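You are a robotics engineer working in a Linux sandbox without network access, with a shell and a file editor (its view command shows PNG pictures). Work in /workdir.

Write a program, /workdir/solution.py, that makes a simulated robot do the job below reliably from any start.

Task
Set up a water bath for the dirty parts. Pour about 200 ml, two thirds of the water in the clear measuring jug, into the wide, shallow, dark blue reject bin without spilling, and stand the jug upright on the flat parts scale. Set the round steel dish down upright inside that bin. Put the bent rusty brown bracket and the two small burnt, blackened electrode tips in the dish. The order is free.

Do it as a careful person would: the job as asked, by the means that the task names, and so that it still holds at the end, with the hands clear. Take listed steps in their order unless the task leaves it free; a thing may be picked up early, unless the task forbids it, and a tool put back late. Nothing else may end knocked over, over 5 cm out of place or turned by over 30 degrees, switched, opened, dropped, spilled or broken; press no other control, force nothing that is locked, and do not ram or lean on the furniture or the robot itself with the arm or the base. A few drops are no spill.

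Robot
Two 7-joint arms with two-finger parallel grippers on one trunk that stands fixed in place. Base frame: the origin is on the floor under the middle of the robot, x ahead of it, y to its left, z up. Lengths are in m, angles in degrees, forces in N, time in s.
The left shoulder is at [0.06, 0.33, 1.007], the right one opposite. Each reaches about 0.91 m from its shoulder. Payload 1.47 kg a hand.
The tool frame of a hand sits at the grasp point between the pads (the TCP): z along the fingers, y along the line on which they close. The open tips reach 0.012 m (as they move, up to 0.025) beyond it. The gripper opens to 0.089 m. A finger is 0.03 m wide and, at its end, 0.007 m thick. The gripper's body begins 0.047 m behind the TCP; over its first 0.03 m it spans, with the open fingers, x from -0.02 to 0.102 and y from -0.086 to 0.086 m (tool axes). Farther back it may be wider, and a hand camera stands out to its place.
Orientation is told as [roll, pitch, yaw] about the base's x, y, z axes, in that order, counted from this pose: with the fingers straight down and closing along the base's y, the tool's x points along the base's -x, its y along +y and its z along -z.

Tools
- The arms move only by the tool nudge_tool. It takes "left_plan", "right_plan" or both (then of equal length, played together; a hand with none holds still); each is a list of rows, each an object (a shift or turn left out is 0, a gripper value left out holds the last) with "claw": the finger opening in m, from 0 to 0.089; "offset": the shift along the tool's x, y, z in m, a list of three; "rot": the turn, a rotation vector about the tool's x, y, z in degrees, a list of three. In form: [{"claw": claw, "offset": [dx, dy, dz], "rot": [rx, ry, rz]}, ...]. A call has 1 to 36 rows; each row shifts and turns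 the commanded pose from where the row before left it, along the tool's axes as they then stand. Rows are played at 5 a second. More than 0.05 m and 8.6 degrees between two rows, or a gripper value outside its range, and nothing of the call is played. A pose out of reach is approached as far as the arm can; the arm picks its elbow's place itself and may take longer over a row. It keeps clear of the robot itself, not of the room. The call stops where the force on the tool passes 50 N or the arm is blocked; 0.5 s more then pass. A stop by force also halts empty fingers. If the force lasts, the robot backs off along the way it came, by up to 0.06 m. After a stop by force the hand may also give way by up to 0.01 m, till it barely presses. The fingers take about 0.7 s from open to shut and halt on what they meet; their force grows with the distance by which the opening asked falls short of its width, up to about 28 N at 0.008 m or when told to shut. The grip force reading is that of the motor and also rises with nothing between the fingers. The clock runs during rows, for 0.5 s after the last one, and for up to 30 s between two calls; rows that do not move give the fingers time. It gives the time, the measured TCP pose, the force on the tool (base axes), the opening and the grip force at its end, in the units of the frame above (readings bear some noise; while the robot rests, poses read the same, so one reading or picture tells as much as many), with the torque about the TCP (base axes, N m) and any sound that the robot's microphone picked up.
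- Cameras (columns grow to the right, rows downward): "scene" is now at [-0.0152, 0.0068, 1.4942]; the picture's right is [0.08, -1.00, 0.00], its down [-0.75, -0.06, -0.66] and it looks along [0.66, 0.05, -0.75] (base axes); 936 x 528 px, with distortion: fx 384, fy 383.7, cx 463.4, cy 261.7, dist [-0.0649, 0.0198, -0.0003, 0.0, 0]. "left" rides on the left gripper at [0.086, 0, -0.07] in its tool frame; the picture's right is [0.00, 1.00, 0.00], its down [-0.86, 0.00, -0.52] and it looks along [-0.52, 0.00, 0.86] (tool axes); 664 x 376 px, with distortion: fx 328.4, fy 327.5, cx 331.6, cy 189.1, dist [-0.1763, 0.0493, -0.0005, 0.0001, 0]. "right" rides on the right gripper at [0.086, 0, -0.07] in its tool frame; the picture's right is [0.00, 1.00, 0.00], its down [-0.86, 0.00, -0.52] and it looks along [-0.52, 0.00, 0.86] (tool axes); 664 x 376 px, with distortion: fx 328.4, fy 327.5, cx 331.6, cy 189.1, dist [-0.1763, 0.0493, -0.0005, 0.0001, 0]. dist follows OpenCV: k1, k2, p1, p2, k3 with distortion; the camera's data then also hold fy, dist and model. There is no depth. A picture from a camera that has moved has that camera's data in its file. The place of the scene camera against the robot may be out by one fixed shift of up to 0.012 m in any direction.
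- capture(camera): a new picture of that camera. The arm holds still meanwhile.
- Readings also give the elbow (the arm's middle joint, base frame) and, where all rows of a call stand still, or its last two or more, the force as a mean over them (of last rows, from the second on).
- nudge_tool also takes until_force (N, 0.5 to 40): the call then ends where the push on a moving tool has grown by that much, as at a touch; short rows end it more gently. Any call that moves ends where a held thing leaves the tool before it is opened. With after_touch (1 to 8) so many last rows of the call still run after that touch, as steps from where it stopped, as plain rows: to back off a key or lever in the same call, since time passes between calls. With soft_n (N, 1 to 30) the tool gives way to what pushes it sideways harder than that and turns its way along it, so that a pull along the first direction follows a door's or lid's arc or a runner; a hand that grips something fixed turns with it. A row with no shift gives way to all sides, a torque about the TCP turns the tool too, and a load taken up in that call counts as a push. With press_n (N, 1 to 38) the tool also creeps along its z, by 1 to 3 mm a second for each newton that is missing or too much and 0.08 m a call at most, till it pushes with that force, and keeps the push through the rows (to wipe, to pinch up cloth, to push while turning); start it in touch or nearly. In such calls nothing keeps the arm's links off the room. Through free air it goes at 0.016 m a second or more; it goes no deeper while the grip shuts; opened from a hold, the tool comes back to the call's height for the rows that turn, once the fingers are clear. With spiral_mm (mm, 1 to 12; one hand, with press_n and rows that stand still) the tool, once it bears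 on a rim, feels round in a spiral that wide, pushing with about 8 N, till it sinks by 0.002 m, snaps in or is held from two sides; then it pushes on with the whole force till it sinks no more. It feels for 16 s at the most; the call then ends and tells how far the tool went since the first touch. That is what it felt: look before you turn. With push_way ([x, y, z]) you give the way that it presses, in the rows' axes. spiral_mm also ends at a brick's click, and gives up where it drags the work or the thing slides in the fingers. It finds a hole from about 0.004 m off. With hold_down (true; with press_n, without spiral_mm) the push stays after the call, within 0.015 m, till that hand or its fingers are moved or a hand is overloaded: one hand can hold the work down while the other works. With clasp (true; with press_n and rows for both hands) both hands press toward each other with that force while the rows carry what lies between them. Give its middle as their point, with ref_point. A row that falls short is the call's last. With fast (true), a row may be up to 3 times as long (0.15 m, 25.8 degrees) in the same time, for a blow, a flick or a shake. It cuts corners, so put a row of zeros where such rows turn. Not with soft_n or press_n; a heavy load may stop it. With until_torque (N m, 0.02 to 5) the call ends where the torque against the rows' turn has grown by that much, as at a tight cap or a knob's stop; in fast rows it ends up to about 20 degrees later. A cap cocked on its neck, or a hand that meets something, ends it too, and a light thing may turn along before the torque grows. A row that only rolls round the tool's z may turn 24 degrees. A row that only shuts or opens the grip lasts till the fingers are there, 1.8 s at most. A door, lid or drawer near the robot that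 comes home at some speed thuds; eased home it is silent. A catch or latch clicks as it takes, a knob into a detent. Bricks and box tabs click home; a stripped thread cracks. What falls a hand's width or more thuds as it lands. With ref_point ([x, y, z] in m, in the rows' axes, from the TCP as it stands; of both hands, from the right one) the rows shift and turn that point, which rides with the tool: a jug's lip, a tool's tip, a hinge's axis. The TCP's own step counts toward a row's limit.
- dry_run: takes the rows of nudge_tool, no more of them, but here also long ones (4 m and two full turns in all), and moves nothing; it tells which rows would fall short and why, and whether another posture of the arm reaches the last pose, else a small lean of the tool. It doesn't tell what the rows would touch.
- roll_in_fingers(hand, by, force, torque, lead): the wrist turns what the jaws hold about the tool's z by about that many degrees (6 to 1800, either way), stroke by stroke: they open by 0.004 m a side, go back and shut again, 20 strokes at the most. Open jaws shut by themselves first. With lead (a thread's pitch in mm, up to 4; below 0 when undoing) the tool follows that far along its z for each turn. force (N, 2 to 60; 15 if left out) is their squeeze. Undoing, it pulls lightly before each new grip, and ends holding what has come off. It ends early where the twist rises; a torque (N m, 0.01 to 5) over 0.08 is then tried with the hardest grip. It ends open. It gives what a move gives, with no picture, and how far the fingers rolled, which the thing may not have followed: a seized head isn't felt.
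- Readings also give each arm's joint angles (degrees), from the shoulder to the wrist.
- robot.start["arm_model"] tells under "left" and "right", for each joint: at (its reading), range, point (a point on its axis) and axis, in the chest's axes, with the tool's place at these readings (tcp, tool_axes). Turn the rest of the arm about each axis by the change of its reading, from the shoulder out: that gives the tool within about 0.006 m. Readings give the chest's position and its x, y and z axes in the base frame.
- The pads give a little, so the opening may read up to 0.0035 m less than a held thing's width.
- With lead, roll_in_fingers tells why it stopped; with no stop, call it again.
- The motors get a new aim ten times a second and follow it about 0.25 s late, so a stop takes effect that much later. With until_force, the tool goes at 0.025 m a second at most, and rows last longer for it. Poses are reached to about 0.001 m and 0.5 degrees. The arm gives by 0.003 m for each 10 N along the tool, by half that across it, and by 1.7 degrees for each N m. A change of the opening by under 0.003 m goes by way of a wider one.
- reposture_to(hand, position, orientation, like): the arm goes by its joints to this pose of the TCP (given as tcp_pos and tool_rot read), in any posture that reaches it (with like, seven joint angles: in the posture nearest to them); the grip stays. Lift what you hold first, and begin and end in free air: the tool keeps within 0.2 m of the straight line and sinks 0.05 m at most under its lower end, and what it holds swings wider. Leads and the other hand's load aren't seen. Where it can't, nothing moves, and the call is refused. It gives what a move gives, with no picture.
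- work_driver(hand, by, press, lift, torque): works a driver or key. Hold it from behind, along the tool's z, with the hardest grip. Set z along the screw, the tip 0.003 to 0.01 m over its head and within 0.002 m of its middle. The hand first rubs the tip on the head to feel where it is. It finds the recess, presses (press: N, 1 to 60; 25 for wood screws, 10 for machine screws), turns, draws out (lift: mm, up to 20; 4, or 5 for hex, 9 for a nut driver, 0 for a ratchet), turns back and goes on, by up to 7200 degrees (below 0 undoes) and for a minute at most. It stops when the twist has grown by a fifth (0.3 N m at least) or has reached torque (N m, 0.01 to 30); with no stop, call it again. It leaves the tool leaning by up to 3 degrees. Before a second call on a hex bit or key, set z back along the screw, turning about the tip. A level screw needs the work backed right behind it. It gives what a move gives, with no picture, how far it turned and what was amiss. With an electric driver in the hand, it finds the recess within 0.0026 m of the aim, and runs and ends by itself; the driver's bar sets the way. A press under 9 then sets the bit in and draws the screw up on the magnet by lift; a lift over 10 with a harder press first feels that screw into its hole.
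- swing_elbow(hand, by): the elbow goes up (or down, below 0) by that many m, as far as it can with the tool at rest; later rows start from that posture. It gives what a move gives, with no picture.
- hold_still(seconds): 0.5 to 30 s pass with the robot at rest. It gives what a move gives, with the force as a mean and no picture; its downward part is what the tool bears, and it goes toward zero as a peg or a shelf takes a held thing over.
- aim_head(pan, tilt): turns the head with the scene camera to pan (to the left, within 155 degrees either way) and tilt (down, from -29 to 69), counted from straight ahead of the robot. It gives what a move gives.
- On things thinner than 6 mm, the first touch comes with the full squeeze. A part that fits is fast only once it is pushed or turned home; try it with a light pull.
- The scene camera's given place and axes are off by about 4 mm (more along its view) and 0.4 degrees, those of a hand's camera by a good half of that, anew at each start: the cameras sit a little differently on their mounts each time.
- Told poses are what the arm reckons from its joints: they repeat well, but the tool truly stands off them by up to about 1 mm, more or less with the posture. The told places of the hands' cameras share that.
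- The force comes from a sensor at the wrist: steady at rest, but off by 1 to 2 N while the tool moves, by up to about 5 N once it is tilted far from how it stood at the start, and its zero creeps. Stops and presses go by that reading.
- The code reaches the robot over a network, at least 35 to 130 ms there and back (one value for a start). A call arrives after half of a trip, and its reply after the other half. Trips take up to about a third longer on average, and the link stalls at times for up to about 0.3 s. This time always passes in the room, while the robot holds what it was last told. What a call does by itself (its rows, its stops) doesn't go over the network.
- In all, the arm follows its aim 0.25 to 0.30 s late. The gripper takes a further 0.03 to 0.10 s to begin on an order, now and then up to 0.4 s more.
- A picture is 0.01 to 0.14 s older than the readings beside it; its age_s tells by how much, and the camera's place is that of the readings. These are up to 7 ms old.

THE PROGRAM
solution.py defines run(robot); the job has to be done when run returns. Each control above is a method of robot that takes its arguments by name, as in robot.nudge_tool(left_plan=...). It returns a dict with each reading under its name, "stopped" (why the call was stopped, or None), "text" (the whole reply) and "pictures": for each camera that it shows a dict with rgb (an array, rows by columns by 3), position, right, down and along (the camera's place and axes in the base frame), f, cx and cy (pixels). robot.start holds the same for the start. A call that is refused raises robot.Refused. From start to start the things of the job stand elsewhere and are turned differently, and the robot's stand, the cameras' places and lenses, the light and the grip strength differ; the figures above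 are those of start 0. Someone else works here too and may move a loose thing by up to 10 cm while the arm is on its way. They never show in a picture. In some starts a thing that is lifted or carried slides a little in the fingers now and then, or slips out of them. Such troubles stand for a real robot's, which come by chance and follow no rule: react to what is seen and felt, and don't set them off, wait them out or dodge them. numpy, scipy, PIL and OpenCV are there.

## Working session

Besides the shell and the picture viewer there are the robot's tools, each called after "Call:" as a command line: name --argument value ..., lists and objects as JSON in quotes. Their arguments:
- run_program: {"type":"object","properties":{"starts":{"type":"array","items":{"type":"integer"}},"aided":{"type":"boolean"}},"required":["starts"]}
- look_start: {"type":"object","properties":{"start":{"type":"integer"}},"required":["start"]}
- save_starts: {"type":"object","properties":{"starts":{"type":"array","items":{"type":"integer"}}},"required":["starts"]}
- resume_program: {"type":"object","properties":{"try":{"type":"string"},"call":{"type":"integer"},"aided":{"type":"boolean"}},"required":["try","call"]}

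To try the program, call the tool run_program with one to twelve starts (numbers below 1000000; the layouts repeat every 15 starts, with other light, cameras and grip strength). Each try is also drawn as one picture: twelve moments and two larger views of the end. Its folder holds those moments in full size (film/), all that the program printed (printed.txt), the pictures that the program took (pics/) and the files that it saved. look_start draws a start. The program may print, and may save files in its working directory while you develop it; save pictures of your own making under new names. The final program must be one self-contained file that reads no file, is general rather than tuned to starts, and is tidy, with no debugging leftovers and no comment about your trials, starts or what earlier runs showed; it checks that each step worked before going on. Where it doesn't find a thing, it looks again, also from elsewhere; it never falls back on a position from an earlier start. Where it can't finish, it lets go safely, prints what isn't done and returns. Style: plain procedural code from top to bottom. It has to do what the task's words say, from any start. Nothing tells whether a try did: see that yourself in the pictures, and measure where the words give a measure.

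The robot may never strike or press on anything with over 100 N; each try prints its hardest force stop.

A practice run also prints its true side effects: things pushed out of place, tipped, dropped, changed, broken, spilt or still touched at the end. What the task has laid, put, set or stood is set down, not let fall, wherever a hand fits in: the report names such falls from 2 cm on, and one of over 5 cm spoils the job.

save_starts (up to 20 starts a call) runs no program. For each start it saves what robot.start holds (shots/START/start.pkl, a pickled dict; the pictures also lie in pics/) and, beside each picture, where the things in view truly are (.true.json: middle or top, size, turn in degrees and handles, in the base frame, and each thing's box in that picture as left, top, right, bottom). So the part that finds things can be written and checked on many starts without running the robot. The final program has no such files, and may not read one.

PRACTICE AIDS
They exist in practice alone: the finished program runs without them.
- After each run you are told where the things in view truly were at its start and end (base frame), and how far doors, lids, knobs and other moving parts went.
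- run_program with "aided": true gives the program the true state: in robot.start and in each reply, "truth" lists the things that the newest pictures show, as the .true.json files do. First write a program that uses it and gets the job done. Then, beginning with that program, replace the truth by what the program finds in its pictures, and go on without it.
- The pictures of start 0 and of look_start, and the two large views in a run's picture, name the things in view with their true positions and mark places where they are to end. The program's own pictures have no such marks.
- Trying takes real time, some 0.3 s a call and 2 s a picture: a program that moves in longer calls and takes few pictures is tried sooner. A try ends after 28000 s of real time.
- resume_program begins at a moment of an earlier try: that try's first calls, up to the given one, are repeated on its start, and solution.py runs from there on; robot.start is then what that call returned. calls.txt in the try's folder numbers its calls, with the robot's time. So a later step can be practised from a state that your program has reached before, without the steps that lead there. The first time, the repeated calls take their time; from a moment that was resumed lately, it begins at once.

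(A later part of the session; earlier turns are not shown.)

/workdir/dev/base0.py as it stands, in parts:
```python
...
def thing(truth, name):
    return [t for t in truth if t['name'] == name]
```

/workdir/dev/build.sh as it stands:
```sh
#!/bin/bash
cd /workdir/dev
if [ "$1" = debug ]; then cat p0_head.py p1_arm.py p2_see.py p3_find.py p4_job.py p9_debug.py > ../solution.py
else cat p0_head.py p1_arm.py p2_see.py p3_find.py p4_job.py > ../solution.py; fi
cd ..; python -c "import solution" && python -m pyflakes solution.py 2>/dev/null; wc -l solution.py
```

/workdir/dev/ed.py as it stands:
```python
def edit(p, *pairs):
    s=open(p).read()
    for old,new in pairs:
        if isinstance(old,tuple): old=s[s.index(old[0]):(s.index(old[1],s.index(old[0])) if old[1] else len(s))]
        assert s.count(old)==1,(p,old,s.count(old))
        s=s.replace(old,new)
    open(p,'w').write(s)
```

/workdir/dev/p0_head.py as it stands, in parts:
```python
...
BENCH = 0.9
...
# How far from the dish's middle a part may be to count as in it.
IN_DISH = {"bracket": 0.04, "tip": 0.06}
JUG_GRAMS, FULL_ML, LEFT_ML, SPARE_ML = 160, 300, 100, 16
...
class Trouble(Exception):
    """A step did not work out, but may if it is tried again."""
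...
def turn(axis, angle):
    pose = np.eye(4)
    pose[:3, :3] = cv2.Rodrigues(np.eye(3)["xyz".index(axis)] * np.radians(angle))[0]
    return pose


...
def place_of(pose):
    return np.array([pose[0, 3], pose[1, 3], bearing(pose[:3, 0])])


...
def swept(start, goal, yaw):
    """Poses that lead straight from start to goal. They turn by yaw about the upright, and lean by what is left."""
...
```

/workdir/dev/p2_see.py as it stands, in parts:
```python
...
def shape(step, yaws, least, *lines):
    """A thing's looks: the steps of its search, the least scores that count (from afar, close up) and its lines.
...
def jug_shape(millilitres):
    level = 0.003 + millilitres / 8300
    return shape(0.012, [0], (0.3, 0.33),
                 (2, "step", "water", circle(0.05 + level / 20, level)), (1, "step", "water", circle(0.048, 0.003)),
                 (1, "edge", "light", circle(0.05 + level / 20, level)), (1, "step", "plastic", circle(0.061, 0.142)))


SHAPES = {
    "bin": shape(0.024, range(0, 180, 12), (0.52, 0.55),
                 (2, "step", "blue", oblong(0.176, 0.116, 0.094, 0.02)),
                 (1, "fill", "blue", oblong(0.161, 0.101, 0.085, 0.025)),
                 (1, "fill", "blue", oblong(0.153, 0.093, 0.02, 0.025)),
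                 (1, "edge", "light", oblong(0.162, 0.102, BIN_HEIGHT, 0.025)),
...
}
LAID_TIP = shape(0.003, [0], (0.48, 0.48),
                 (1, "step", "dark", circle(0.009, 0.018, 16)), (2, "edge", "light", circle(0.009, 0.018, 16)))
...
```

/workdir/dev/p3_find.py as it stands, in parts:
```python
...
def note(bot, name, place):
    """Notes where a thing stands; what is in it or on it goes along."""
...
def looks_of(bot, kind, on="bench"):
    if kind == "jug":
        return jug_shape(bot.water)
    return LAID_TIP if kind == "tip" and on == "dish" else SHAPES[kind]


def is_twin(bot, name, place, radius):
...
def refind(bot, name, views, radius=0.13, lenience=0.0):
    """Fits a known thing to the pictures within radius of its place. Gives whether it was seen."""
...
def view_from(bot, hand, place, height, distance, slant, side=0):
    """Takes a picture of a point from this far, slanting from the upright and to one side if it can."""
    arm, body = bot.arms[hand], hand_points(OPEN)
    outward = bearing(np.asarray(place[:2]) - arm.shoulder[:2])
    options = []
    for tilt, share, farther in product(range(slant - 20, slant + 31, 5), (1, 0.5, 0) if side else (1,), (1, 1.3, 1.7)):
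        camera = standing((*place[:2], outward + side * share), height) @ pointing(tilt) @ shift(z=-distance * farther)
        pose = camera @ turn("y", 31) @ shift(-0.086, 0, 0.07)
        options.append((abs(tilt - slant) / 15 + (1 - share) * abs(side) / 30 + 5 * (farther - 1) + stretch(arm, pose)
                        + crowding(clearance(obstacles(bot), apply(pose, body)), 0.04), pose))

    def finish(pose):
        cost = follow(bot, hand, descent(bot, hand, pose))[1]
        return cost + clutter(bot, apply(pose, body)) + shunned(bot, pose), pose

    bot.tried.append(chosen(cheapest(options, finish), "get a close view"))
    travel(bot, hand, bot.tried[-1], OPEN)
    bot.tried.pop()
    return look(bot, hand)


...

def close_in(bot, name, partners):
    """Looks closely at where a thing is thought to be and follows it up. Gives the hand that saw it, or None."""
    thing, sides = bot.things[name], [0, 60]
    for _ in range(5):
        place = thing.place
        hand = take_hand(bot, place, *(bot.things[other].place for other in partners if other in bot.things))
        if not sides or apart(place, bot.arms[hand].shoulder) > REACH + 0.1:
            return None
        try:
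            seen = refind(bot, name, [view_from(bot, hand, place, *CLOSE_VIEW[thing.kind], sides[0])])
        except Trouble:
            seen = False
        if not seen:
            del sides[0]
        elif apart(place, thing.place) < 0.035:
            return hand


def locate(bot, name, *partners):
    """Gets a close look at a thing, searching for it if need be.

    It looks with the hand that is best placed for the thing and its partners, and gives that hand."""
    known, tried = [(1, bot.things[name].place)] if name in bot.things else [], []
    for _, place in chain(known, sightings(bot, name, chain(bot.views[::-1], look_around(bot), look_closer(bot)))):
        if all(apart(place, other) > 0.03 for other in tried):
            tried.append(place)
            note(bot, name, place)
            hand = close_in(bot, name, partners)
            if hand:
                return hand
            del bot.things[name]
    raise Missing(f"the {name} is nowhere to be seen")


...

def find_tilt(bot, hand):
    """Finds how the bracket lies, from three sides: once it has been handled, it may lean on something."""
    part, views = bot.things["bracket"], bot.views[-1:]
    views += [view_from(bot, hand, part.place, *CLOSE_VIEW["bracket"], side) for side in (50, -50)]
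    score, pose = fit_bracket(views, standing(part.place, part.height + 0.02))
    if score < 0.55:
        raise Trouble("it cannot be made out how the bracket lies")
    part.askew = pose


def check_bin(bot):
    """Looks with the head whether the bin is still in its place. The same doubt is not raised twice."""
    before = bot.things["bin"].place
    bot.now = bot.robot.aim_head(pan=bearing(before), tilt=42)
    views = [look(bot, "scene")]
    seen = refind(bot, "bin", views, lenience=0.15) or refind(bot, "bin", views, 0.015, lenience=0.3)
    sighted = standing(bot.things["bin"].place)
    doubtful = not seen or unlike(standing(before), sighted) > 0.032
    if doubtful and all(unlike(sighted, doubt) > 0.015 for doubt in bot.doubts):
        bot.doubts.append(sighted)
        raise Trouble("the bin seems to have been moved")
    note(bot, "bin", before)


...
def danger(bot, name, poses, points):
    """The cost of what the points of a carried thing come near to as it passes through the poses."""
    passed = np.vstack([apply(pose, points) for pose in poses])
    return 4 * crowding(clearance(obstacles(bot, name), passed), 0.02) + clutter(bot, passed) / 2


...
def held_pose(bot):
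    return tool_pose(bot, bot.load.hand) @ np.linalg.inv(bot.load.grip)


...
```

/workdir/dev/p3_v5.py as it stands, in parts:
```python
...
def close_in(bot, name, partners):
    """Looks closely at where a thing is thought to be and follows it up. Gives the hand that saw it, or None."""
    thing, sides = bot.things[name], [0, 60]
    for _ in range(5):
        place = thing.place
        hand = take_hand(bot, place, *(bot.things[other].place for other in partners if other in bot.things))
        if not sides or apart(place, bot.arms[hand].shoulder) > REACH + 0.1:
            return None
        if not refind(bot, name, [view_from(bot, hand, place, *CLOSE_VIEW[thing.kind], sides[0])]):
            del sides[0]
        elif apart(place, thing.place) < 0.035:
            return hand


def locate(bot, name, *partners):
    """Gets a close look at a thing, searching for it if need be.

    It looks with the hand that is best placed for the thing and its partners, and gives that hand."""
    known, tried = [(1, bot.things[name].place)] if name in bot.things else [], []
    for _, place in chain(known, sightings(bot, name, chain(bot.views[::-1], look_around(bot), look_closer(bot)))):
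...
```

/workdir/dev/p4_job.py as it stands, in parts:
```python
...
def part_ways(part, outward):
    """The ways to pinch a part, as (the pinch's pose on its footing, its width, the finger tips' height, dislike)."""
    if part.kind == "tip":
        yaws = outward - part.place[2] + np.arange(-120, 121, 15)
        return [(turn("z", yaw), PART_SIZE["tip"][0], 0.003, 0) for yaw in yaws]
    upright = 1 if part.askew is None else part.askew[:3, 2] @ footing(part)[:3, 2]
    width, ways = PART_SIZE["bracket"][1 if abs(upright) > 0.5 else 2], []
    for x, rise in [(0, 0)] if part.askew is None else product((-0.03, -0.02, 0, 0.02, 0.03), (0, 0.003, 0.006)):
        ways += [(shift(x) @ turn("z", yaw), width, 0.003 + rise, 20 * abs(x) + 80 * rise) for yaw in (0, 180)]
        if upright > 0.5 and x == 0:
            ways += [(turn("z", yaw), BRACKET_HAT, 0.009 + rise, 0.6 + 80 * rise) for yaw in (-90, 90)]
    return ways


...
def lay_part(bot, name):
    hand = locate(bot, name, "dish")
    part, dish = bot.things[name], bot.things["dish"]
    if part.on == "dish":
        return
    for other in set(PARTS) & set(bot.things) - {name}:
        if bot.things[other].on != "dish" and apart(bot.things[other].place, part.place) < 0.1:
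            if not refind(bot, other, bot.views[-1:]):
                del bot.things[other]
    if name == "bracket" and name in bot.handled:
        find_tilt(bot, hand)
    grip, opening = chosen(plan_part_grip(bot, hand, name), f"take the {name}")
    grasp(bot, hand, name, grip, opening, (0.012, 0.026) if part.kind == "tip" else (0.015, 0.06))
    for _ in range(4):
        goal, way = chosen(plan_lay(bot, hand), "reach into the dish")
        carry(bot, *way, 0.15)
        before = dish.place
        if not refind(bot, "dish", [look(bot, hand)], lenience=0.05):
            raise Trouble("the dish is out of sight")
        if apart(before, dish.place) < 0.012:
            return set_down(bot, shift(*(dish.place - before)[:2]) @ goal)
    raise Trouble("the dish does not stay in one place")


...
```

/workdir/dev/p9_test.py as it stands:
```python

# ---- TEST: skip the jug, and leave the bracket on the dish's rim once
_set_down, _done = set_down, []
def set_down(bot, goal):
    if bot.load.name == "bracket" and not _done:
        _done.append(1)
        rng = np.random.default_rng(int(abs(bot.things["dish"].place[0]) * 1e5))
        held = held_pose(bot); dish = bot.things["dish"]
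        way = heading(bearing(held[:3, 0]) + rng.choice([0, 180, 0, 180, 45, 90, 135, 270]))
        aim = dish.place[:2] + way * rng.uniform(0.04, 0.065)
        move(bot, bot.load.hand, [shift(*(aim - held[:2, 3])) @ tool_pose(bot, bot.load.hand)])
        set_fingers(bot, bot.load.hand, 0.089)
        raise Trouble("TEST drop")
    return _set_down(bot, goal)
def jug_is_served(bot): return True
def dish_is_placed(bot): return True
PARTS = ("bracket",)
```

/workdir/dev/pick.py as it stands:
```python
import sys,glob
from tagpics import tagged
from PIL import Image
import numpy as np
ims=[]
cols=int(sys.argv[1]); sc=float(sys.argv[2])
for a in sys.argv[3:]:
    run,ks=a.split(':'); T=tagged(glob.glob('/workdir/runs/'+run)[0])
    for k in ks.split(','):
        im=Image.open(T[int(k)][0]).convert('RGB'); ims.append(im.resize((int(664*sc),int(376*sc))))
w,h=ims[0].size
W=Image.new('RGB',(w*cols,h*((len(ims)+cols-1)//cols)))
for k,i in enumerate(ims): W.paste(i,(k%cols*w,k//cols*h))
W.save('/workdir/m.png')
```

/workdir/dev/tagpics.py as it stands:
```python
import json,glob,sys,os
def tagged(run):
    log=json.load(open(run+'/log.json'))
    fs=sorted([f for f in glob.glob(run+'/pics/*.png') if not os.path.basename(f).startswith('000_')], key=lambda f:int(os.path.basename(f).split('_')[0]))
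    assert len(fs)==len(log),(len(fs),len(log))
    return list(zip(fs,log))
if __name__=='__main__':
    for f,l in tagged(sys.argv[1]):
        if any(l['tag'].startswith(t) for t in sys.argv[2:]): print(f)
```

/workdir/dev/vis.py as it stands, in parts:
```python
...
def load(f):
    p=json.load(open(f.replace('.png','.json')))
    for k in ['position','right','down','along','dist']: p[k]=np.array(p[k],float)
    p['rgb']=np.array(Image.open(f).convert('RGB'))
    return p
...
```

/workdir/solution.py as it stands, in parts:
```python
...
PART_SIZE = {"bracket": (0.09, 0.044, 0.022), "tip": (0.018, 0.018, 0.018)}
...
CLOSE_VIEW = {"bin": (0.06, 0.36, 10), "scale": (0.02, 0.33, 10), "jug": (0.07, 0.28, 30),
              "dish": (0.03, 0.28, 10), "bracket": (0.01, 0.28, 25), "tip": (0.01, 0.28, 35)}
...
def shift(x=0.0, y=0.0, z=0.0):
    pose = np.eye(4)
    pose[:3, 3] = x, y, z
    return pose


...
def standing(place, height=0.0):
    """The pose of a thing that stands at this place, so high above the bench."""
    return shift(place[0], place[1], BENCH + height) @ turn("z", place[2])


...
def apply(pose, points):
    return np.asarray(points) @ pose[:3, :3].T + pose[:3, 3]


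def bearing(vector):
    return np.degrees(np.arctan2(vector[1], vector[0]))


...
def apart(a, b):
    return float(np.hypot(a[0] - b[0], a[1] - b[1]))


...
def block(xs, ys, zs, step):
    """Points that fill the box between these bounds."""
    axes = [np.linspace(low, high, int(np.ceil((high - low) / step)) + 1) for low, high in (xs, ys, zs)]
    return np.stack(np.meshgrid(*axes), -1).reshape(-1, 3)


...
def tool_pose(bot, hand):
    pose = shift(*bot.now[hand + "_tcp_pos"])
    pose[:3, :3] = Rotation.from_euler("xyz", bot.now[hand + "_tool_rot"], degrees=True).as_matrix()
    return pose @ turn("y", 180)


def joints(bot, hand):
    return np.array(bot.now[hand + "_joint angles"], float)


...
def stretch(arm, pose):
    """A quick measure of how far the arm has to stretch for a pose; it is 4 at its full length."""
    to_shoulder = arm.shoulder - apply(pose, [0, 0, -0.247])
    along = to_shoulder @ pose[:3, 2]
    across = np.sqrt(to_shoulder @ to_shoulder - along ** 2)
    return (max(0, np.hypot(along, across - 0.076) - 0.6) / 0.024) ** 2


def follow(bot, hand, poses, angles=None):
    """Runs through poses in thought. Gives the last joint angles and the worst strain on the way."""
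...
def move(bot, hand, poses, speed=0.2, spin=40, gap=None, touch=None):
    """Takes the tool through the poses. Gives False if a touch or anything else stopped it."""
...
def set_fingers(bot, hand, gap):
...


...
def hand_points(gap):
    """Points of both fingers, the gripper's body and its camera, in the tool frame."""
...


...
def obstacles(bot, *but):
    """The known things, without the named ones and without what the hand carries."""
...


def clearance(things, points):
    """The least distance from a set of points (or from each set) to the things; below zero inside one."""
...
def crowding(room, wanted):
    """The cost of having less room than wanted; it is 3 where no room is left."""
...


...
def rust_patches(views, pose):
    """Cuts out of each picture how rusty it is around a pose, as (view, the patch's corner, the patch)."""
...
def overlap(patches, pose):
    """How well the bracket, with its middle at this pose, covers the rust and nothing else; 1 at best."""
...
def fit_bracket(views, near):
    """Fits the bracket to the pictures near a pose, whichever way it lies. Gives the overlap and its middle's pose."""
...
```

```bash
cd /workdir/dev; python - <<'E'
from ed import edit
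edit('p3_find.py',(('def find_tilt','def check_bin'),'''def find_tilt(bot, hand):
    """Finds from three sides whether the bracket lies askew: once it has been handled, it may lean on something."""
    part, views = bot.things["bracket"], bot.views[-1:]
    views += [view_from(bot, hand, part.place, *CLOSE_VIEW["bracket"], side) for side in (50, -50)]
    flat = standing(part.place, part.height + PART_SIZE["bracket"][2] / 2)
    score, pose = fit_bracket(views, shift(z=0.01) @ flat)
    if score > max(0.55, overlap(rust_patches(views, flat), flat) + 0.12):
        part.askew = pose


'''),('''    outward = bearing(np.asarray(place[:2]) - arm.shoulder[:2])
    options = []
''','''    outward = bearing(np.asarray(place[:2]) - arm.shoulder[:2])
    screens, options = [thing for thing in obstacles(bot) if apart(thing.place, place) > 0.1], []
'''),('''        options.append((abs(tilt - slant) / 15 + (1 - share) * abs(side) / 30 + 5 * (farther - 1) + stretch(arm, pose)
                        + crowding(clearance(obstacles(bot), apply(pose, body)), 0.04), pose))
''','''        sight = apply(camera, block((0, 0), (0, 0), (0, distance * farther), 0.015))
        options.append((abs(tilt - slant) / 15 + (1 - share) * abs(side) / 30 + 5 * (farther - 1) + stretch(arm, pose)
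                        + crowding(clearance(screens, sight), 0.02) / 2
                        + crowding(clearance(obstacles(bot), apply(pose, body)), 0.04), pose))
'''))
E
./build.sh debug; cat p9_test.py >> ../solution.py
```

```text
1614 solution.py
```

Call:
run_program --starts '[4,7,9,12,14,18]' --aided true

```text
start 4: the program ran to its end; ended at 155 s after 88 calls; force stops 0; side effects: none; picture: runs/026_start4/film.png
truly, at the start (base frame, m): measuring jug middle [0.662, -0.104, 0.972], turned 15.0 degrees; blue reject bin middle [0.692, 0.218, 0.95], turned 89.0 degrees; parts scale pan top [0.692, -0.328, 0.918], turned 90.0 degrees; steel parts dish middle [0.613, 0.465, 0.921], turned 3.0 degrees; reject bin top [0.692, 0.218, 0.904], turned 89.0 degrees; bent rusty bracket middle [0.796, 0.459, 0.911], turned -153.0 degrees; burnt electrode tip middle [0.642, 0.581, 0.909], turned -107.0 degrees; burnt electrode tip middle [0.611, 0.762, 0.909], turned 160.0 degrees
truly, at the end (base frame, m): measuring jug middle [0.662, -0.104, 0.972], turned 15.0 degrees; blue reject bin middle [0.692, 0.218, 0.95], turned 89.0 degrees; parts scale pan top [0.692, -0.328, 0.918], turned 90.0 degrees; steel parts dish middle [0.613, 0.465, 0.921], turned 3.0 degrees; reject bin top [0.692, 0.218, 0.904], turned 89.0 degrees; bent rusty bracket middle [0.604, 0.478, 0.925], turned -154.0 degrees; burnt electrode tip middle [0.642, 0.581, 0.909], turned -107.0 degrees; burnt electrode tip middle [0.611, 0.762, 0.909], turned 160.0 degrees
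Trouble: TEST drop.
The water bath is set up.
clock 154.6 pictures 16 water 300

start 7: the program ran to its end; ended at 447 s after 259 calls; force stops 0; side effects: none; picture: runs/026_start7/film.png
truly, at the start (base frame, m): measuring jug middle [0.517, -0.33, 0.972], turned -164.0 degrees; blue reject bin middle [0.512, 0.05, 0.95], turned 180.0 degrees; parts scale pan top [0.592, -0.544, 0.918], turned 90.0 degrees; steel parts dish middle [0.739, 0.242, 0.921], turned -123.0 degrees; reject bin top [0.512, 0.05, 0.904], turned 180.0 degrees; bent rusty bracket middle [0.819, 0.434, 0.911], turned 68.0 degrees; burnt electrode tip middle [0.462, 0.566, 0.909], turned 140.0 degrees; burnt electrode tip middle [0.689, 0.56, 0.909], turned 55.0 degrees
truly, at the end (base frame, m): measuring jug middle [0.517, -0.33, 0.972], turned -164.0 degrees; blue reject bin middle [0.512, 0.05, 0.95], turned 180.0 degrees; parts scale pan top [0.592, -0.544, 0.918], turned 90.0 degrees; steel parts dish middle [0.739, 0.242, 0.921], turned -123.0 degrees; reject bin top [0.512, 0.05, 0.904], turned 180.0 degrees; bent rusty bracket middle [0.701, 0.237, 0.938], turned 55.0 degrees; burnt electrode tip middle [0.462, 0.566, 0.909], turned 140.0 degrees; burnt electrode tip middle [0.689, 0.56, 0.909], turned 55.0 degrees
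Trouble: the fingers got no hold of the bracket.
Trouble: TEST drop.
Not done: put the bracket in the dish.
clock 447.2 pictures 48 water 300

start 9: the program ran to its end; ended at 180 s after 93 calls; force stops 0; side effects: none; picture: runs/026_start9/film.png
truly, at the start (base frame, m): measuring jug middle [0.534, -0.11, 0.972], turned 152.0 degrees; blue reject bin middle [0.616, 0.174, 0.95], turned -110.0 degrees; parts scale pan top [0.592, -0.304, 0.918], turned 90.0 degrees; steel parts dish middle [0.588, 0.489, 0.921], turned 8.0 degrees; reject bin top [0.616, 0.174, 0.904], turned -110.0 degrees; bent rusty bracket middle [0.9, 0.336, 0.911], turned -32.0 degrees; burnt electrode tip middle [0.464, 0.527, 0.909], turned -145.0 degrees; burnt electrode tip middle [0.485, 0.731, 0.909], turned 93.0 degrees
truly, at the end (base frame, m): measuring jug middle [0.534, -0.11, 0.972], turned 152.0 degrees; blue reject bin middle [0.616, 0.174, 0.95], turned -110.0 degrees; parts scale pan top [0.592, -0.304, 0.918], turned 90.0 degrees; steel parts dish middle [0.588, 0.49, 0.921], turned 8.0 degrees; reject bin top [0.616, 0.174, 0.904], turned -110.0 degrees; bent rusty bracket middle [0.598, 0.502, 0.925], turned -33.0 degrees; burnt electrode tip middle [0.464, 0.527, 0.909], turned -145.0 degrees; burnt electrode tip middle [0.485, 0.731, 0.909], turned 93.0 degrees
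Trouble: TEST drop.
The water bath is set up.
clock 179.7 pictures 17 water 300

start 12: the program ran to its end; ended at 184 s after 94 calls; force stops 0; side effects: none; picture: runs/026_start12/film.png
truly, at the start (base frame, m): measuring jug middle [0.565, -0.055, 0.972], turned 2.0 degrees; blue reject bin middle [0.579, 0.231, 0.95], turned -176.0 degrees; parts scale pan top [0.642, -0.259, 0.918], turned 90.0 degrees; steel parts dish middle [0.63, 0.521, 0.921], turned 90.0 degrees; reject bin top [0.579, 0.231, 0.904], turned -176.0 degrees; bent rusty bracket middle [0.835, 0.328, 0.911], turned -95.0 degrees; burnt electrode tip middle [0.57, 0.697, 0.909], turned 150.0 degrees; burnt electrode tip middle [0.513, 0.542, 0.909], turned -65.0 degrees
truly, at the end (base frame, m): measuring jug middle [0.565, -0.055, 0.972], turned 2.0 degrees; blue reject bin middle [0.579, 0.231, 0.95], turned -176.0 degrees; parts scale pan top [0.642, -0.259, 0.918], turned 90.0 degrees; steel parts dish middle [0.63, 0.521, 0.921], turned 90.0 degrees; reject bin top [0.579, 0.231, 0.904], turned -176.0 degrees; bent rusty bracket middle [0.632, 0.521, 0.925], turned -23.0 degrees; burnt electrode tip middle [0.57, 0.697, 0.909], turned 150.0 degrees; burnt electrode tip middle [0.513, 0.542, 0.909], turned -65.0 degrees
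Trouble: TEST drop.
The water bath is set up.
clock 184.1 pictures 17 water 300

start 14: the program ran to its end; ended at 183 s after 96 calls; force stops 0; side effects: none; picture: runs/026_start14/film.png
truly, at the start (base frame, m): measuring jug middle [0.575, -0.119, 0.972], turned -180.0 degrees; blue reject bin middle [0.568, 0.16, 0.95], turned -158.0 degrees; parts scale pan top [0.592, -0.318, 0.918], turned 90.0 degrees; steel parts dish middle [0.502, 0.467, 0.921], turned -73.0 degrees; reject bin top [0.568, 0.16, 0.904], turned -158.0 degrees; bent rusty bracket middle [0.754, 0.462, 0.911], turned 50.0 degrees; burnt electrode tip middle [0.704, 0.56, 0.909], turned -23.0 degrees; burnt electrode tip middle [0.636, 0.685, 0.909], turned -19.0 degrees
truly, at the end (base frame, m): measuring jug middle [0.575, -0.119, 0.972], turned -180.0 degrees; blue reject bin middle [0.568, 0.16, 0.95], turned -158.0 degrees; parts scale pan top [0.592, -0.318, 0.918], turned 90.0 degrees; steel parts dish middle [0.502, 0.467, 0.921], turned -73.0 degrees; reject bin top [0.568, 0.16, 0.904], turned -158.0 degrees; bent rusty bracket middle [0.515, 0.473, 0.925], turned 92.0 degrees; burnt electrode tip middle [0.704, 0.56, 0.909], turned -23.0 degrees; burnt electrode tip middle [0.636, 0.685, 0.909], turned -19.0 degrees
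Trouble: TEST drop.
The water bath is set up.
clock 182.5 pictures 18 water 300

start 18: the program ran to its end; ended at 573 s after 344 calls; force stops 0; side effects: none; picture: runs/026_start18/film.png
truly, at the start (base frame, m): measuring jug middle [0.561, -0.34, 0.972], turned -1.0 degrees; blue reject bin middle [0.641, -0.109, 0.95], turned -108.0 degrees; parts scale pan top [0.642, -0.561, 0.918], turned 90.0 degrees; steel parts dish middle [0.609, 0.22, 0.921], turned -106.0 degrees; reject bin top [0.641, -0.109, 0.904], turned -108.0 degrees; bent rusty bracket middle [0.829, 0.16, 0.911], turned -174.0 degrees; burnt electrode tip middle [0.749, 0.42, 0.909], turned 81.0 degrees; burnt electrode tip middle [0.55, 0.581, 0.909], turned 43.0 degrees
truly, at the end (base frame, m): measuring jug middle [0.561, -0.34, 0.972], turned -1.0 degrees; blue reject bin middle [0.641, -0.109, 0.95], turned -108.0 degrees; steel parts dish middle [0.609, 0.22, 0.921], turned -106.0 degrees; reject bin top [0.641, -0.109, 0.904], turned -108.0 degrees; bent rusty bracket middle [0.827, 0.153, 0.922], turned -139.0 degrees; burnt electrode tip middle [0.749, 0.42, 0.909], turned 81.0 degrees; burnt electrode tip middle [0.55, 0.581, 0.909], turned 43.0 degrees
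truly, parts that move: parts scale tare button slides from 0 (shut) to 2 (open) mm: -0 at the start, -0 to -0 on the way, -0 at the end
Trouble: the left hand was stopped in row 10 (left hand): the held thing left the tool; the commanded pose is now the measured one.
Trouble: the bracket is nowhere to be seen.
Trouble: the bracket is nowhere to be seen.
Not done: put the bracket in the dish.
clock 572.5 pictures 72 water 300
```

```bash
cd /workdir; sed -n '14,$p' runs/026_start7/trace.txt | grep -v "move  off" | sed -n '14,50p' | cut -c1-170; echo; sed -n '14,$p' runs/026_start18/trace.txt | grep -v "move  off" | head -34 | cut -c1-170
```

```text
  69.5    refind bracket True [ 0.821  0.434 67.5  ] on bench err 2mm yaw -0 | 0.74@0 0.55@15 0.48@12 0.30@15 0.1s
  79.5 look #8 left view_from<find_tilt
  90.8 look #9 left view_from<find_tilt
  90.8    TILT 0.92 [0.819 0.434 0.911] x [0.36  0.929 0.085] z [-0.074 -0.062  0.995] 0.5s
  90.8    grip opening 0.076 clutter 0.89 0.1s
  90.8    plan take the bracket: cost 2.20
 101.8 look #10 left grasp<outer
 101.8    refind bracket True [ 0.818  0.435 68.75 ] on bench err 1mm yaw 1 | 0.76@0 0.68@3 0.30@14 0.30@14 0.0s
 107.3    shut 0.0488
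 107.3    GRASPED bracket tcp [0.814 0.436 0.936] z [ 0.46 -0.19 -0.87] gap 0.0488 F [0.0, 0.0, -0.3] q [-12, 44, 1, 68, 22, 44, -45]
 107.3    lay free True room 0.0051 carry 0.062 tilt 10 0.4s
 107.3    plan reach into the dish: cost 2.30
 110.6 look #11 left lay_part<achieve
 110.6    refind dish True [0.739 0.242 0.   ] on bench err 0mm | 0.67@0 0.29@14 0.23@18 0.18@33 0.0s
 113.0 !! TROUBLE Trouble('TEST drop')
 133.0 look #12 left view_from<close_in
 133.0    refind dish True [0.739 0.242 0.   ] on bench err 0mm | 0.82@0 0.29@10 0.28@10 0.26@21 0.0s
 141.1 look #13 left view_from<close_in
 141.1    refind bracket False [ 0.819  0.436 69.1  ] on bench err 231mm yaw 14 TILT 29 | 0.00@139 0.00@148 0.00@148 0.00@147 0.1s
 152.4 look #14 left view_from<close_in
 152.4    refind bracket False [ 0.819  0.436 69.1  ] on bench err 231mm yaw 14 TILT 29 | 0.00@138 0.00@130 0.00@139 -0.08@123 0.0s
 161.6 look #15 left view_from<close_in
 161.6    refind bracket True [ 0.702  0.234 58.75 ] on dish err 3mm yaw 4 TILT 29 | 0.71@0 0.48@17 0.43@16 0.33@15 0.1s
 167.0 look #16 left view_from<close_in
 167.0    refind dish True [0.739 0.242 0.   ] on bench err 0mm | 0.82@0 0.29@20 0.28@10 0.27@10 0.0s
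 167.0    in dish bracket 0/1 [] 0.71 0.52 0.30 0.28 0.1s
 175.4 look #17 left view_from<part_is_laid
 175.4    in dish bracket 0/1 [] 0.66 0.51 0.40 0.37 0.1s
 187.8 look #18 left view_from<part_is_laid
 187.8    in dish bracket 0/1 [] 0.60 0.50 0.45 0.39 0.1s
 195.8 look #19 left view_from<close_in
 195.8    refind bracket True [ 0.702  0.234 57.5  ] on dish err 3mm yaw 2 TILT 29 | 0.71@0 0.48@18 0.43@18 0.33@15 0.1s
 202.0 look #20 left view_from<close_in
 202.0    refind dish True [0.739 0.242 0.   ] on bench err 0mm | 0.81@0 0.31@20 0.29@10 0.28@10 0.0s
 202.0    in dish bracket 0/1 [] 0.71 0.52 0.34 0.28 0.1s
 210.2 look #21 left view_from<part_is_laid
 210.2    in dish bracket 0/1 [] 0.67 0.52 0.40 0.37 0.1s

  29.9 look #3 left view_from<close_in
  29.9    refind dish True [0.61  0.219 0.   ] on bench err 1mm | 0.78@0 0.28@20 0.22@28 0.22@28 0.0s
  38.1 look #4 left view_from<close_in
  38.1    refind bracket True [0.83  0.159 6.25 ] on bench err 1mm yaw 0 | 0.81@0 0.81@0 0.58@11 0.58@11 0.1s
  38.1    grip opening 0.072 clutter 0.80 0.1s
  38.1    plan take the bracket: cost 1.61
  49.6 look #5 left grasp<outer
  49.6    refind bracket True [0.829 0.161 7.5  ] on bench err 1mm yaw 2 | 0.69@0 0.69@0 0.40@6 0.40@6 0.0s
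  55.0    shut 0.044
  55.0    GRASPED bracket tcp [0.824 0.16  0.931] z [ 0.63  0.08 -0.77] gap 0.044 F [0.0, -0.4, 0.2] q [20, 44, -9, 76, -21, 25, 40]
  55.0    lay free True room 0.0073 carry 0.085 tilt 10 0.5s
  55.0    plan reach into the dish: cost 1.85
  58.0    move the held thing left the tool; the commanded p off [ 0.08  -0.015  0.017] tcp [0.688 0.189 1.018] z [ 0.56  0.07 -0.83] gap 0.0 F [-1.8, 0.1, -1.4] q [21, 1
  58.0 !! TROUBLE Trouble('the left hand was stopped in row 10 (left hand): the held thing left the tool; the commanded pose is now the measured one')
  68.3 look #6 left view_from<close_in
  68.3    refind dish True [0.611 0.22  0.   ] on bench err 2mm | 0.78@0 0.29@11 0.22@27 0.21@29 0.0s
  74.5 look #7 left view_from<close_in
  74.5    refind bracket False [0.693 0.188 7.236] on bench err 139mm yaw -34 TILT 90 | 0.28@125 0.28@125 0.21@119 0.19@134 0.1s
  83.8 look #8 left view_from<close_in
  83.8    refind bracket False [0.693 0.188 7.236] on bench err 139mm yaw -34 TILT 90 | 0.31@123 0.31@123 0.30@123 0.17@132 0.1s
  93.0 look #9 left view_from<close_in
  93.0    refind bracket False [ 0.829  0.11  82.5  ] on bench err 43mm yaw 42 TILT 90 | 0.14@44 0.13@52 0.07@76 0.06@81 0.1s
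 101.6 look #10 left view_from<close_in
 101.6    refind bracket False [ 0.829  0.11  82.5  ] on bench err 43mm yaw 42 TILT 90 | 0.22@44 0.12@77 0.07@53 0.06@9 0.0s
 109.5 look #11 left view_from<close_in
 109.5    refind bracket False [0.827 0.16  6.25 ] on bench err 7mm yaw -35 TILT 90 | 0.22@13 0.17@16 0.14@26 0.13@23 0.1s
 117.9 look #12 left view_from<close_in
 117.9    refind bracket False [0.827 0.16  6.25 ] on bench err 7mm yaw -35 TILT 90 | 0.25@25 0.17@9 0.13@36 0.11@36 0.1s
 125.7 look #13 left view_from<close_in
 125.7    refind bracket False [  0.789   0.156 186.25 ] on bench err 38mm yaw -35 TILT 90 | 0.25@46 0.22@64 0.22@64 0.11@21 0.1s
 135.1 look #14 left view_from<close_in
 135.1    refind bracket False [  0.789   0.156 186.25 ] on bench err 38mm yaw -35 TILT 90 | 0.23@56 0.12@65 0.09@13 0.06@56 0.1s
 146.0 look #15 left view_from<close_in
 146.0    refind bracket False [ 0.861  0.171 22.5  ] on bench err 39mm yaw -18 TILT 90 | 0.16@40 0.09@24 0.07@65 0.06@88 0.1s
```

```bash
cd /workdir/dev; python pick.py 3 0.9 '026_start7:12,17,18' '026_start18:7,8,9,11,12,13'
```

```text
(no output)
```

View /workdir/m.png

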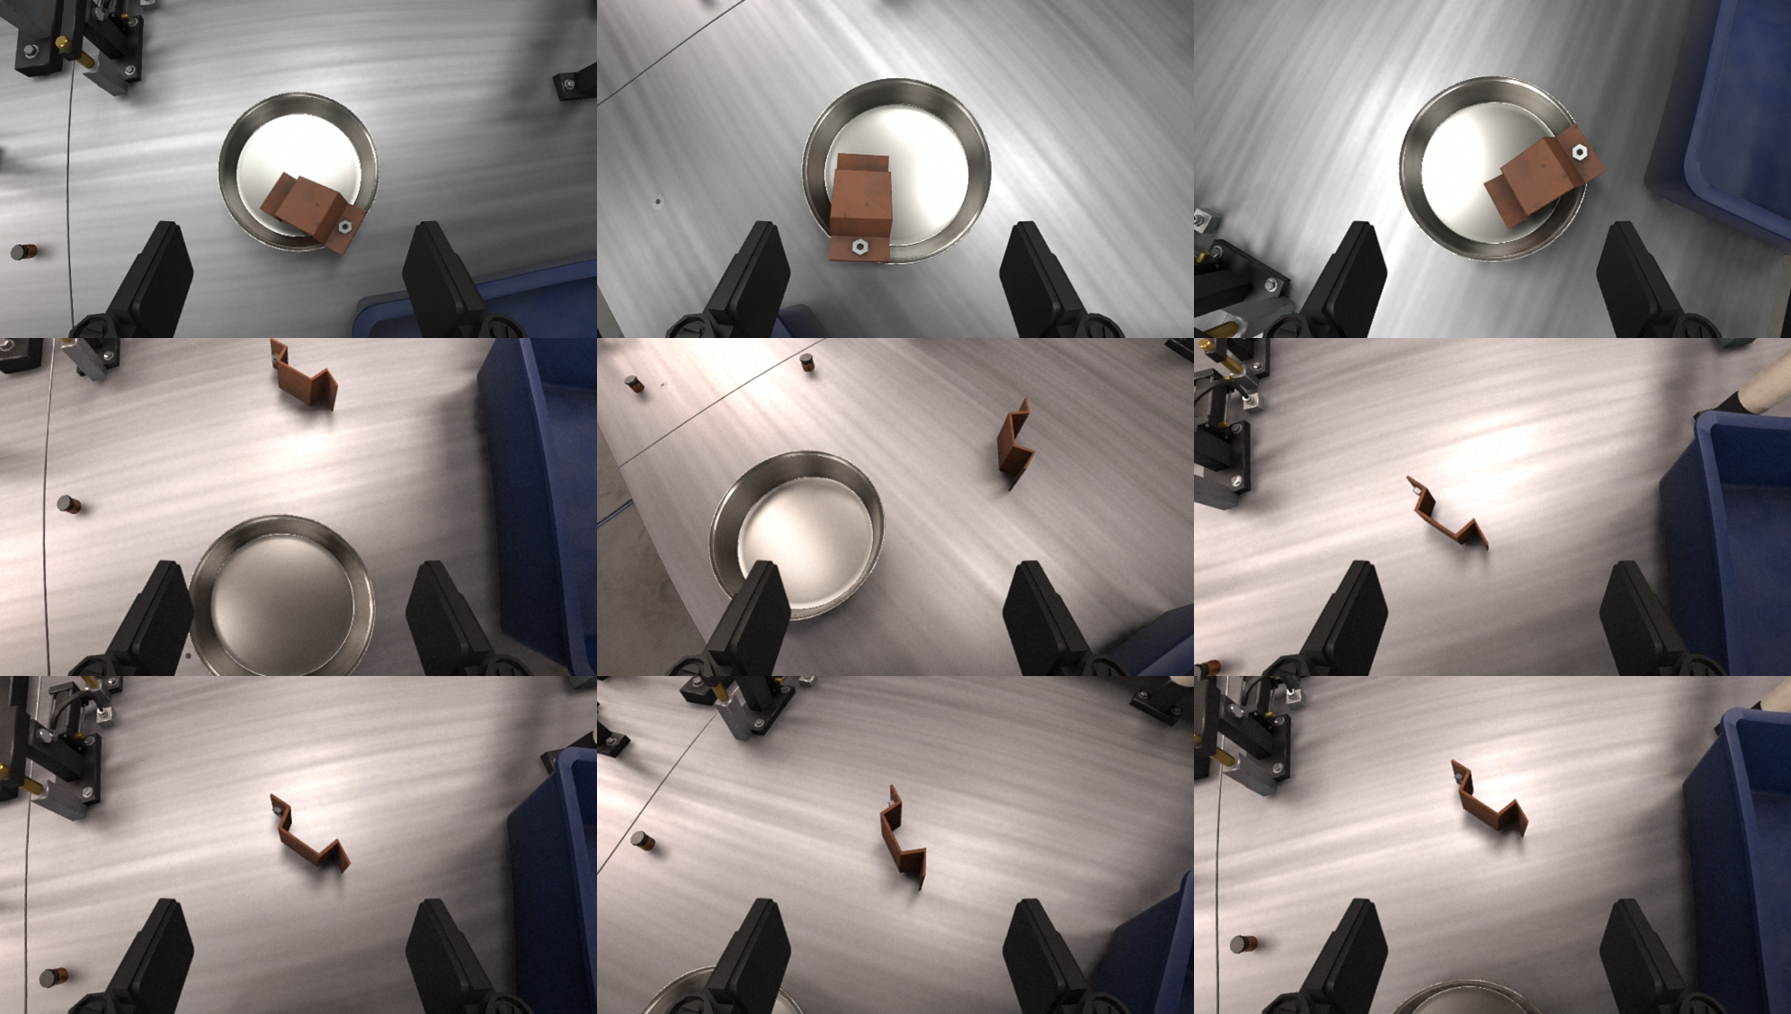

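```bash
cd /workdir/dev; python - <<'E'
from ed import edit
edit('p0_head.py',('IN_DISH = {"bracket": 0.04,','IN_DISH = {"bracket": 0.03,'))
edit('p2_see.py',('''LAID_TIP = shape(''','''# Once the bracket has been handled it may lie any way up, so a poorer likeness has to do.
HANDLED_BRACKET = shape(0.01, range(0, 180, 20), (0.1, 0.13), *SHAPES["bracket"].lines)
LAID_TIP = shape('''))
edit('p3_find.py',(('def find_tilt','def check_bin'),''),
('''        return jug_shape(bot.water)
''','''        return jug_shape(bot.water)
    if kind == "bracket" and kind in bot.handled:
        return HANDLED_BRACKET
'''),
('def close_in(bot','''def find_tilt(bot, hand):
    """Finds from three sides whether the bracket lies askew. Gives False if what lies there is something else."""
    part, views = bot.things["bracket"], bot.views[-1:]
    views += [view_from(bot, hand, part.place, *CLOSE_VIEW["bracket"], side) for side in (50, -50)]
    flat = standing(part.place, part.height + PART_SIZE["bracket"][2] / 2)
    score, pose = fit_bracket(views, shift(z=0.01) @ flat)
    if score > overlap(rust_patches(views, flat), flat) + 0.12:
        note(bot, "bracket", place_of(pose))
        part.askew = pose
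    return score > 0.6


def close_in(bot'''),
(('''        try:
            seen = refind''','def locate'),'''        try:
            if not refind(bot, name, [view_from(bot, hand, place, *CLOSE_VIEW[thing.kind], sides[0])]):
                del sides[0]
            elif apart(place, thing.place) < 0.035:
                sure = looks_of(bot, thing.kind) is not HANDLED_BRACKET or find_tilt(bot, hand)
                return hand if sure else None
        except Trouble:
            del sides[0]


'''))
edit('p4_job.py',('''    if name == "bracket" and name in bot.handled:
        find_tilt(bot, hand)
''',''),
('''        ways += [(shift(x) @ turn("z", yaw), width, 0.003 + rise, 20 * abs(x) + 80 * rise) for yaw in (0, 180)]
        if upright > 0.5 and x == 0:
''','''        if x or abs(upright) > 0.5:
            ways += [(shift(x) @ turn("z", yaw), width, 0.003 + rise, 20 * abs(x) + 80 * rise) for yaw in (0, 180)]
        if not x and upright > 0.5:
'''))
E
cat > p9_test2.py <<'E'

# ---- TEST: skip the jug, and put the bracket on its edge once
_plan_lay, _done = plan_lay, []
def plan_lay(bot, hand):
    if bot.load.name == "bracket" and not _done:
        _done.append(1)
        held, best = held_pose(bot), (99, None)
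        for yaw, roll, dx in product(range(-90, 91, 30), (-80, 80), (0.0, -0.04)):
            up = shift(dx, 0, 0.13) @ held
            way = [shift(z=0.06) @ held, up, *swept(up, up @ turn("z", yaw) @ turn("x", roll), yaw)]
            pts = apply(way[-1] @ bot.load.grip, hand_points(0.065))
            way.append(shift(z=max(BENCH + 0.008 - pts[:, 2].min(), BENCH + 0.028 - way[-1][2, 3])) @ way[-1])
            way = [pose @ bot.load.grip for pose in way]
            c = follow(bot, hand, way, joints(bot, hand))[1] + danger(bot, "bracket", way[-2:], hand_points(0.065)) + 30 * (way[-1][2, 3] - BENCH)
            if c < best[0]: best = c, way
        print("test cost", best[0])
        move(bot, hand, best[1], touch=8)
        set_fingers(bot, hand, 0.065)
        move(bot, hand, [tool_pose(bot, hand) @ shift(z=-0.05)])
        raise Trouble("TEST drop")
    return _plan_lay(bot, hand)
def jug_is_served(bot): return True
E
grep -n "askew" p3_find.py | head -20; ./build.sh debug; cat p9_test2.py >> ../solution.py
```

```text
21:    thing.place, thing.askew = np.array(place), None
29:    """The pose of a thing's underside. Of a bracket that lies askew, this is the side that faces down the most."""
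30:    if thing.askew is None:
32:    roll = max(range(0, 360, 90), key=lambda roll: (thing.askew @ turn("x", roll))[2, 2])
33:    return thing.askew @ turn("x", roll) @ shift(z=-PART_SIZE["bracket"][1 if roll % 180 else 2] / 2)
58:    if thing.askew is not None:
59:        return overlap(rust_patches(views, thing.askew), thing.askew) > 0.5
153:    """Finds from three sides whether the bracket lies askew. Gives False if what lies there is something else."""
160:        part.askew = pose
1619 solution.py
```

Call:
run_program --starts '[3,8,14,12]' --aided true

```text
start 3: the program ran to its end; ended at 354 s after 191 calls; force stops 0; side effects: none; picture: runs/027_start3/film.png
truly, at the start (base frame, m): measuring jug middle [0.561, -0.34, 0.972], turned -1.0 degrees; blue reject bin middle [0.641, -0.109, 0.95], turned -108.0 degrees; parts scale pan top [0.642, -0.561, 0.918], turned 90.0 degrees; steel parts dish middle [0.609, 0.22, 0.921], turned -106.0 degrees; reject bin top [0.641, -0.109, 0.904], turned -108.0 degrees; bent rusty bracket middle [0.829, 0.16, 0.911], turned -174.0 degrees; burnt electrode tip middle [0.749, 0.42, 0.909], turned 81.0 degrees; burnt electrode tip middle [0.55, 0.581, 0.909], turned 43.0 degrees
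truly, at the end (base frame, m): measuring jug middle [0.561, -0.34, 0.972], turned -1.0 degrees; blue reject bin middle [0.641, -0.109, 0.95], turned -108.0 degrees; parts scale pan top [0.642, -0.561, 0.918], turned 90.0 degrees; steel parts dish middle [0.664, -0.119, 0.925], turned 150.0 degrees; reject bin top [0.641, -0.109, 0.904], turned -108.0 degrees; bent rusty bracket middle [0.68, -0.123, 0.929], turned 73.0 degrees; burnt electrode tip middle [0.636, -0.094, 0.927], turned 65.0 degrees; burnt electrode tip middle [0.632, -0.131, 0.927], turned -167.0 degrees
truly, parts that move: parts scale tare button slides from 0 (shut) to 2 (open) mm: -0 at the start, -0 to -0 on the way, -0 at the end
test cost 2.7594103109022754
Trouble: TEST drop.
The water bath is set up.
clock 354.3 pictures 34 water 300

start 8: the program ran to its end; ended at 1643 s after 954 calls; force stops 0; side effects: none; picture: runs/027_start8/film.png
truly, at the start (base frame, m): measuring jug middle [0.597, -0.309, 0.972], turned 31.0 degrees; blue reject bin middle [0.539, -0.022, 0.95], turned 180.0 degrees; parts scale pan top [0.556, -0.53, 0.918], turned 90.0 degrees; steel parts dish middle [0.414, 0.253, 0.921], turned -109.0 degrees; reject bin top [0.539, -0.022, 0.904], turned 180.0 degrees; bent rusty bracket middle [0.685, 0.325, 0.911], turned 10.0 degrees; burnt electrode tip middle [0.495, 0.455, 0.909], turned 146.0 degrees; burnt electrode tip middle [0.73, 0.498, 0.909], turned 95.0 degrees
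truly, at the end (base frame, m): measuring jug middle [0.597, -0.309, 0.972], turned 31.0 degrees; blue reject bin middle [0.54, -0.022, 0.95], turned 180.0 degrees; parts scale pan top [0.556, -0.53, 0.918], turned 90.0 degrees; steel parts dish middle [0.539, -0.049, 0.925], turned -109.0 degrees; reject bin top [0.54, -0.022, 0.904], turned 180.0 degrees; bent rusty bracket middle [0.518, -0.043, 0.94], turned 53.0 degrees; burnt electrode tip middle [0.555, -0.074, 0.927], turned 129.0 degrees; burnt electrode tip middle [0.573, -0.01, 0.926], turned 156.0 degrees
truly, parts that move: parts scale tare button slides from 0 (shut) to 2 (open) mm: -0 at the start, -0 to -0 on the way, -0 at the end
test cost 2.2124484643422084
Trouble: TEST drop.
Trouble: there is no way to take the bracket.
Trouble: there is no way to take the bracket.
Trouble: there is no way to take the bracket.
Trouble: something is in the way under the first tip.
Trouble: something is in the way under the first tip.
Trouble: something is in the way under the first tip.
Trouble: something is in the way under the first tip.
Trouble: something is in the way under the first tip.
Trouble: there is no way to take the bracket.
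Trouble: there is no way to take the bracket.
Trouble: there is no way to take the bracket.
Trouble: there is no way to take the bracket.
Trouble: there is no way to take the bracket.
Trouble: something is in the way under the first tip.
Trouble: something is in the way under the first tip.
Trouble: something is in the way under the first tip.
Trouble: something is in the way under the first tip.
Not done: put the bracket in the dish.
clock 1642.6 pictures 174 water 300

start 14: the program ran to its end; ended at 428 s after 247 calls; force stops 0; side effects: none; picture: runs/027_start14/film.png
truly, at the start (base frame, m): measuring jug middle [0.575, -0.119, 0.972], turned -180.0 degrees; blue reject bin middle [0.568, 0.16, 0.95], turned -158.0 degrees; parts scale pan top [0.592, -0.318, 0.918], turned 90.0 degrees; steel parts dish middle [0.502, 0.467, 0.921], turned -73.0 degrees; reject bin top [0.568, 0.16, 0.904], turned -158.0 degrees; bent rusty bracket middle [0.754, 0.462, 0.911], turned 50.0 degrees; burnt electrode tip middle [0.704, 0.56, 0.909], turned -23.0 degrees; burnt electrode tip middle [0.636, 0.685, 0.909], turned -19.0 degrees
truly, at the end (base frame, m): measuring jug middle [0.575, -0.119, 0.972], turned -180.0 degrees; blue reject bin middle [0.568, 0.16, 0.95], turned -158.0 degrees; parts scale pan top [0.592, -0.318, 0.918], turned 90.0 degrees; steel parts dish middle [0.595, 0.113, 0.925], turned -47.0 degrees; reject bin top [0.568, 0.16, 0.904], turned -158.0 degrees; bent rusty bracket middle [0.596, 0.13, 0.929], turned 4.0 degrees; burnt electrode tip middle [0.621, 0.087, 0.927], turned 76.0 degrees; burnt electrode tip middle [0.588, 0.078, 0.927], turned 45.0 degrees
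test cost 3.442303169779473
Trouble: TEST drop.
Trouble: the left hand was stopped in row 11 (left hand): the held thing left the tool; the commanded pose is now the measured one.
The water bath is set up.
clock 427.8 pictures 44 water 300

start 12: the program ran to its end; ended at 592 s after 321 calls; force stops 0; side effects: none; picture: runs/027_start12/film.png
truly, at the start (base frame, m): measuring jug middle [0.565, -0.055, 0.972], turned 2.0 degrees; blue reject bin middle [0.579, 0.231, 0.95], turned -176.0 degrees; parts scale pan top [0.642, -0.259, 0.918], turned 90.0 degrees; steel parts dish middle [0.63, 0.521, 0.921], turned 90.0 degrees; reject bin top [0.579, 0.231, 0.904], turned -176.0 degrees; bent rusty bracket middle [0.835, 0.328, 0.911], turned -95.0 degrees; burnt electrode tip middle [0.57, 0.697, 0.909], turned 150.0 degrees; burnt electrode tip middle [0.513, 0.542, 0.909], turned -65.0 degrees
truly, at the end (base frame, m): measuring jug middle [0.565, -0.055, 0.972], turned 2.0 degrees; blue reject bin middle [0.576, 0.23, 0.95], turned -175.0 degrees; parts scale pan top [0.642, -0.259, 0.918], turned 90.0 degrees; steel parts dish middle [0.585, 0.206, 0.925], turned 98.0 degrees; reject bin top [0.576, 0.23, 0.904], turned -175.0 degrees; bent rusty bracket middle [0.595, 0.194, 0.939], turned -35.0 degrees; burnt electrode tip middle [0.568, 0.202, 0.927], turned 167.0 degrees; burnt electrode tip middle [0.613, 0.217, 0.927], turned -47.0 degrees
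test cost 14.195753376858406
Trouble: TEST drop.
Trouble: the fingers got no hold of the bracket.
Trouble: the fingers got no hold of the bracket.
Trouble: the fingers got no hold of the bracket.
Trouble: the fingers got no hold of the bracket.
The water bath is set up.
clock 592.0 pictures 56 water 300
```

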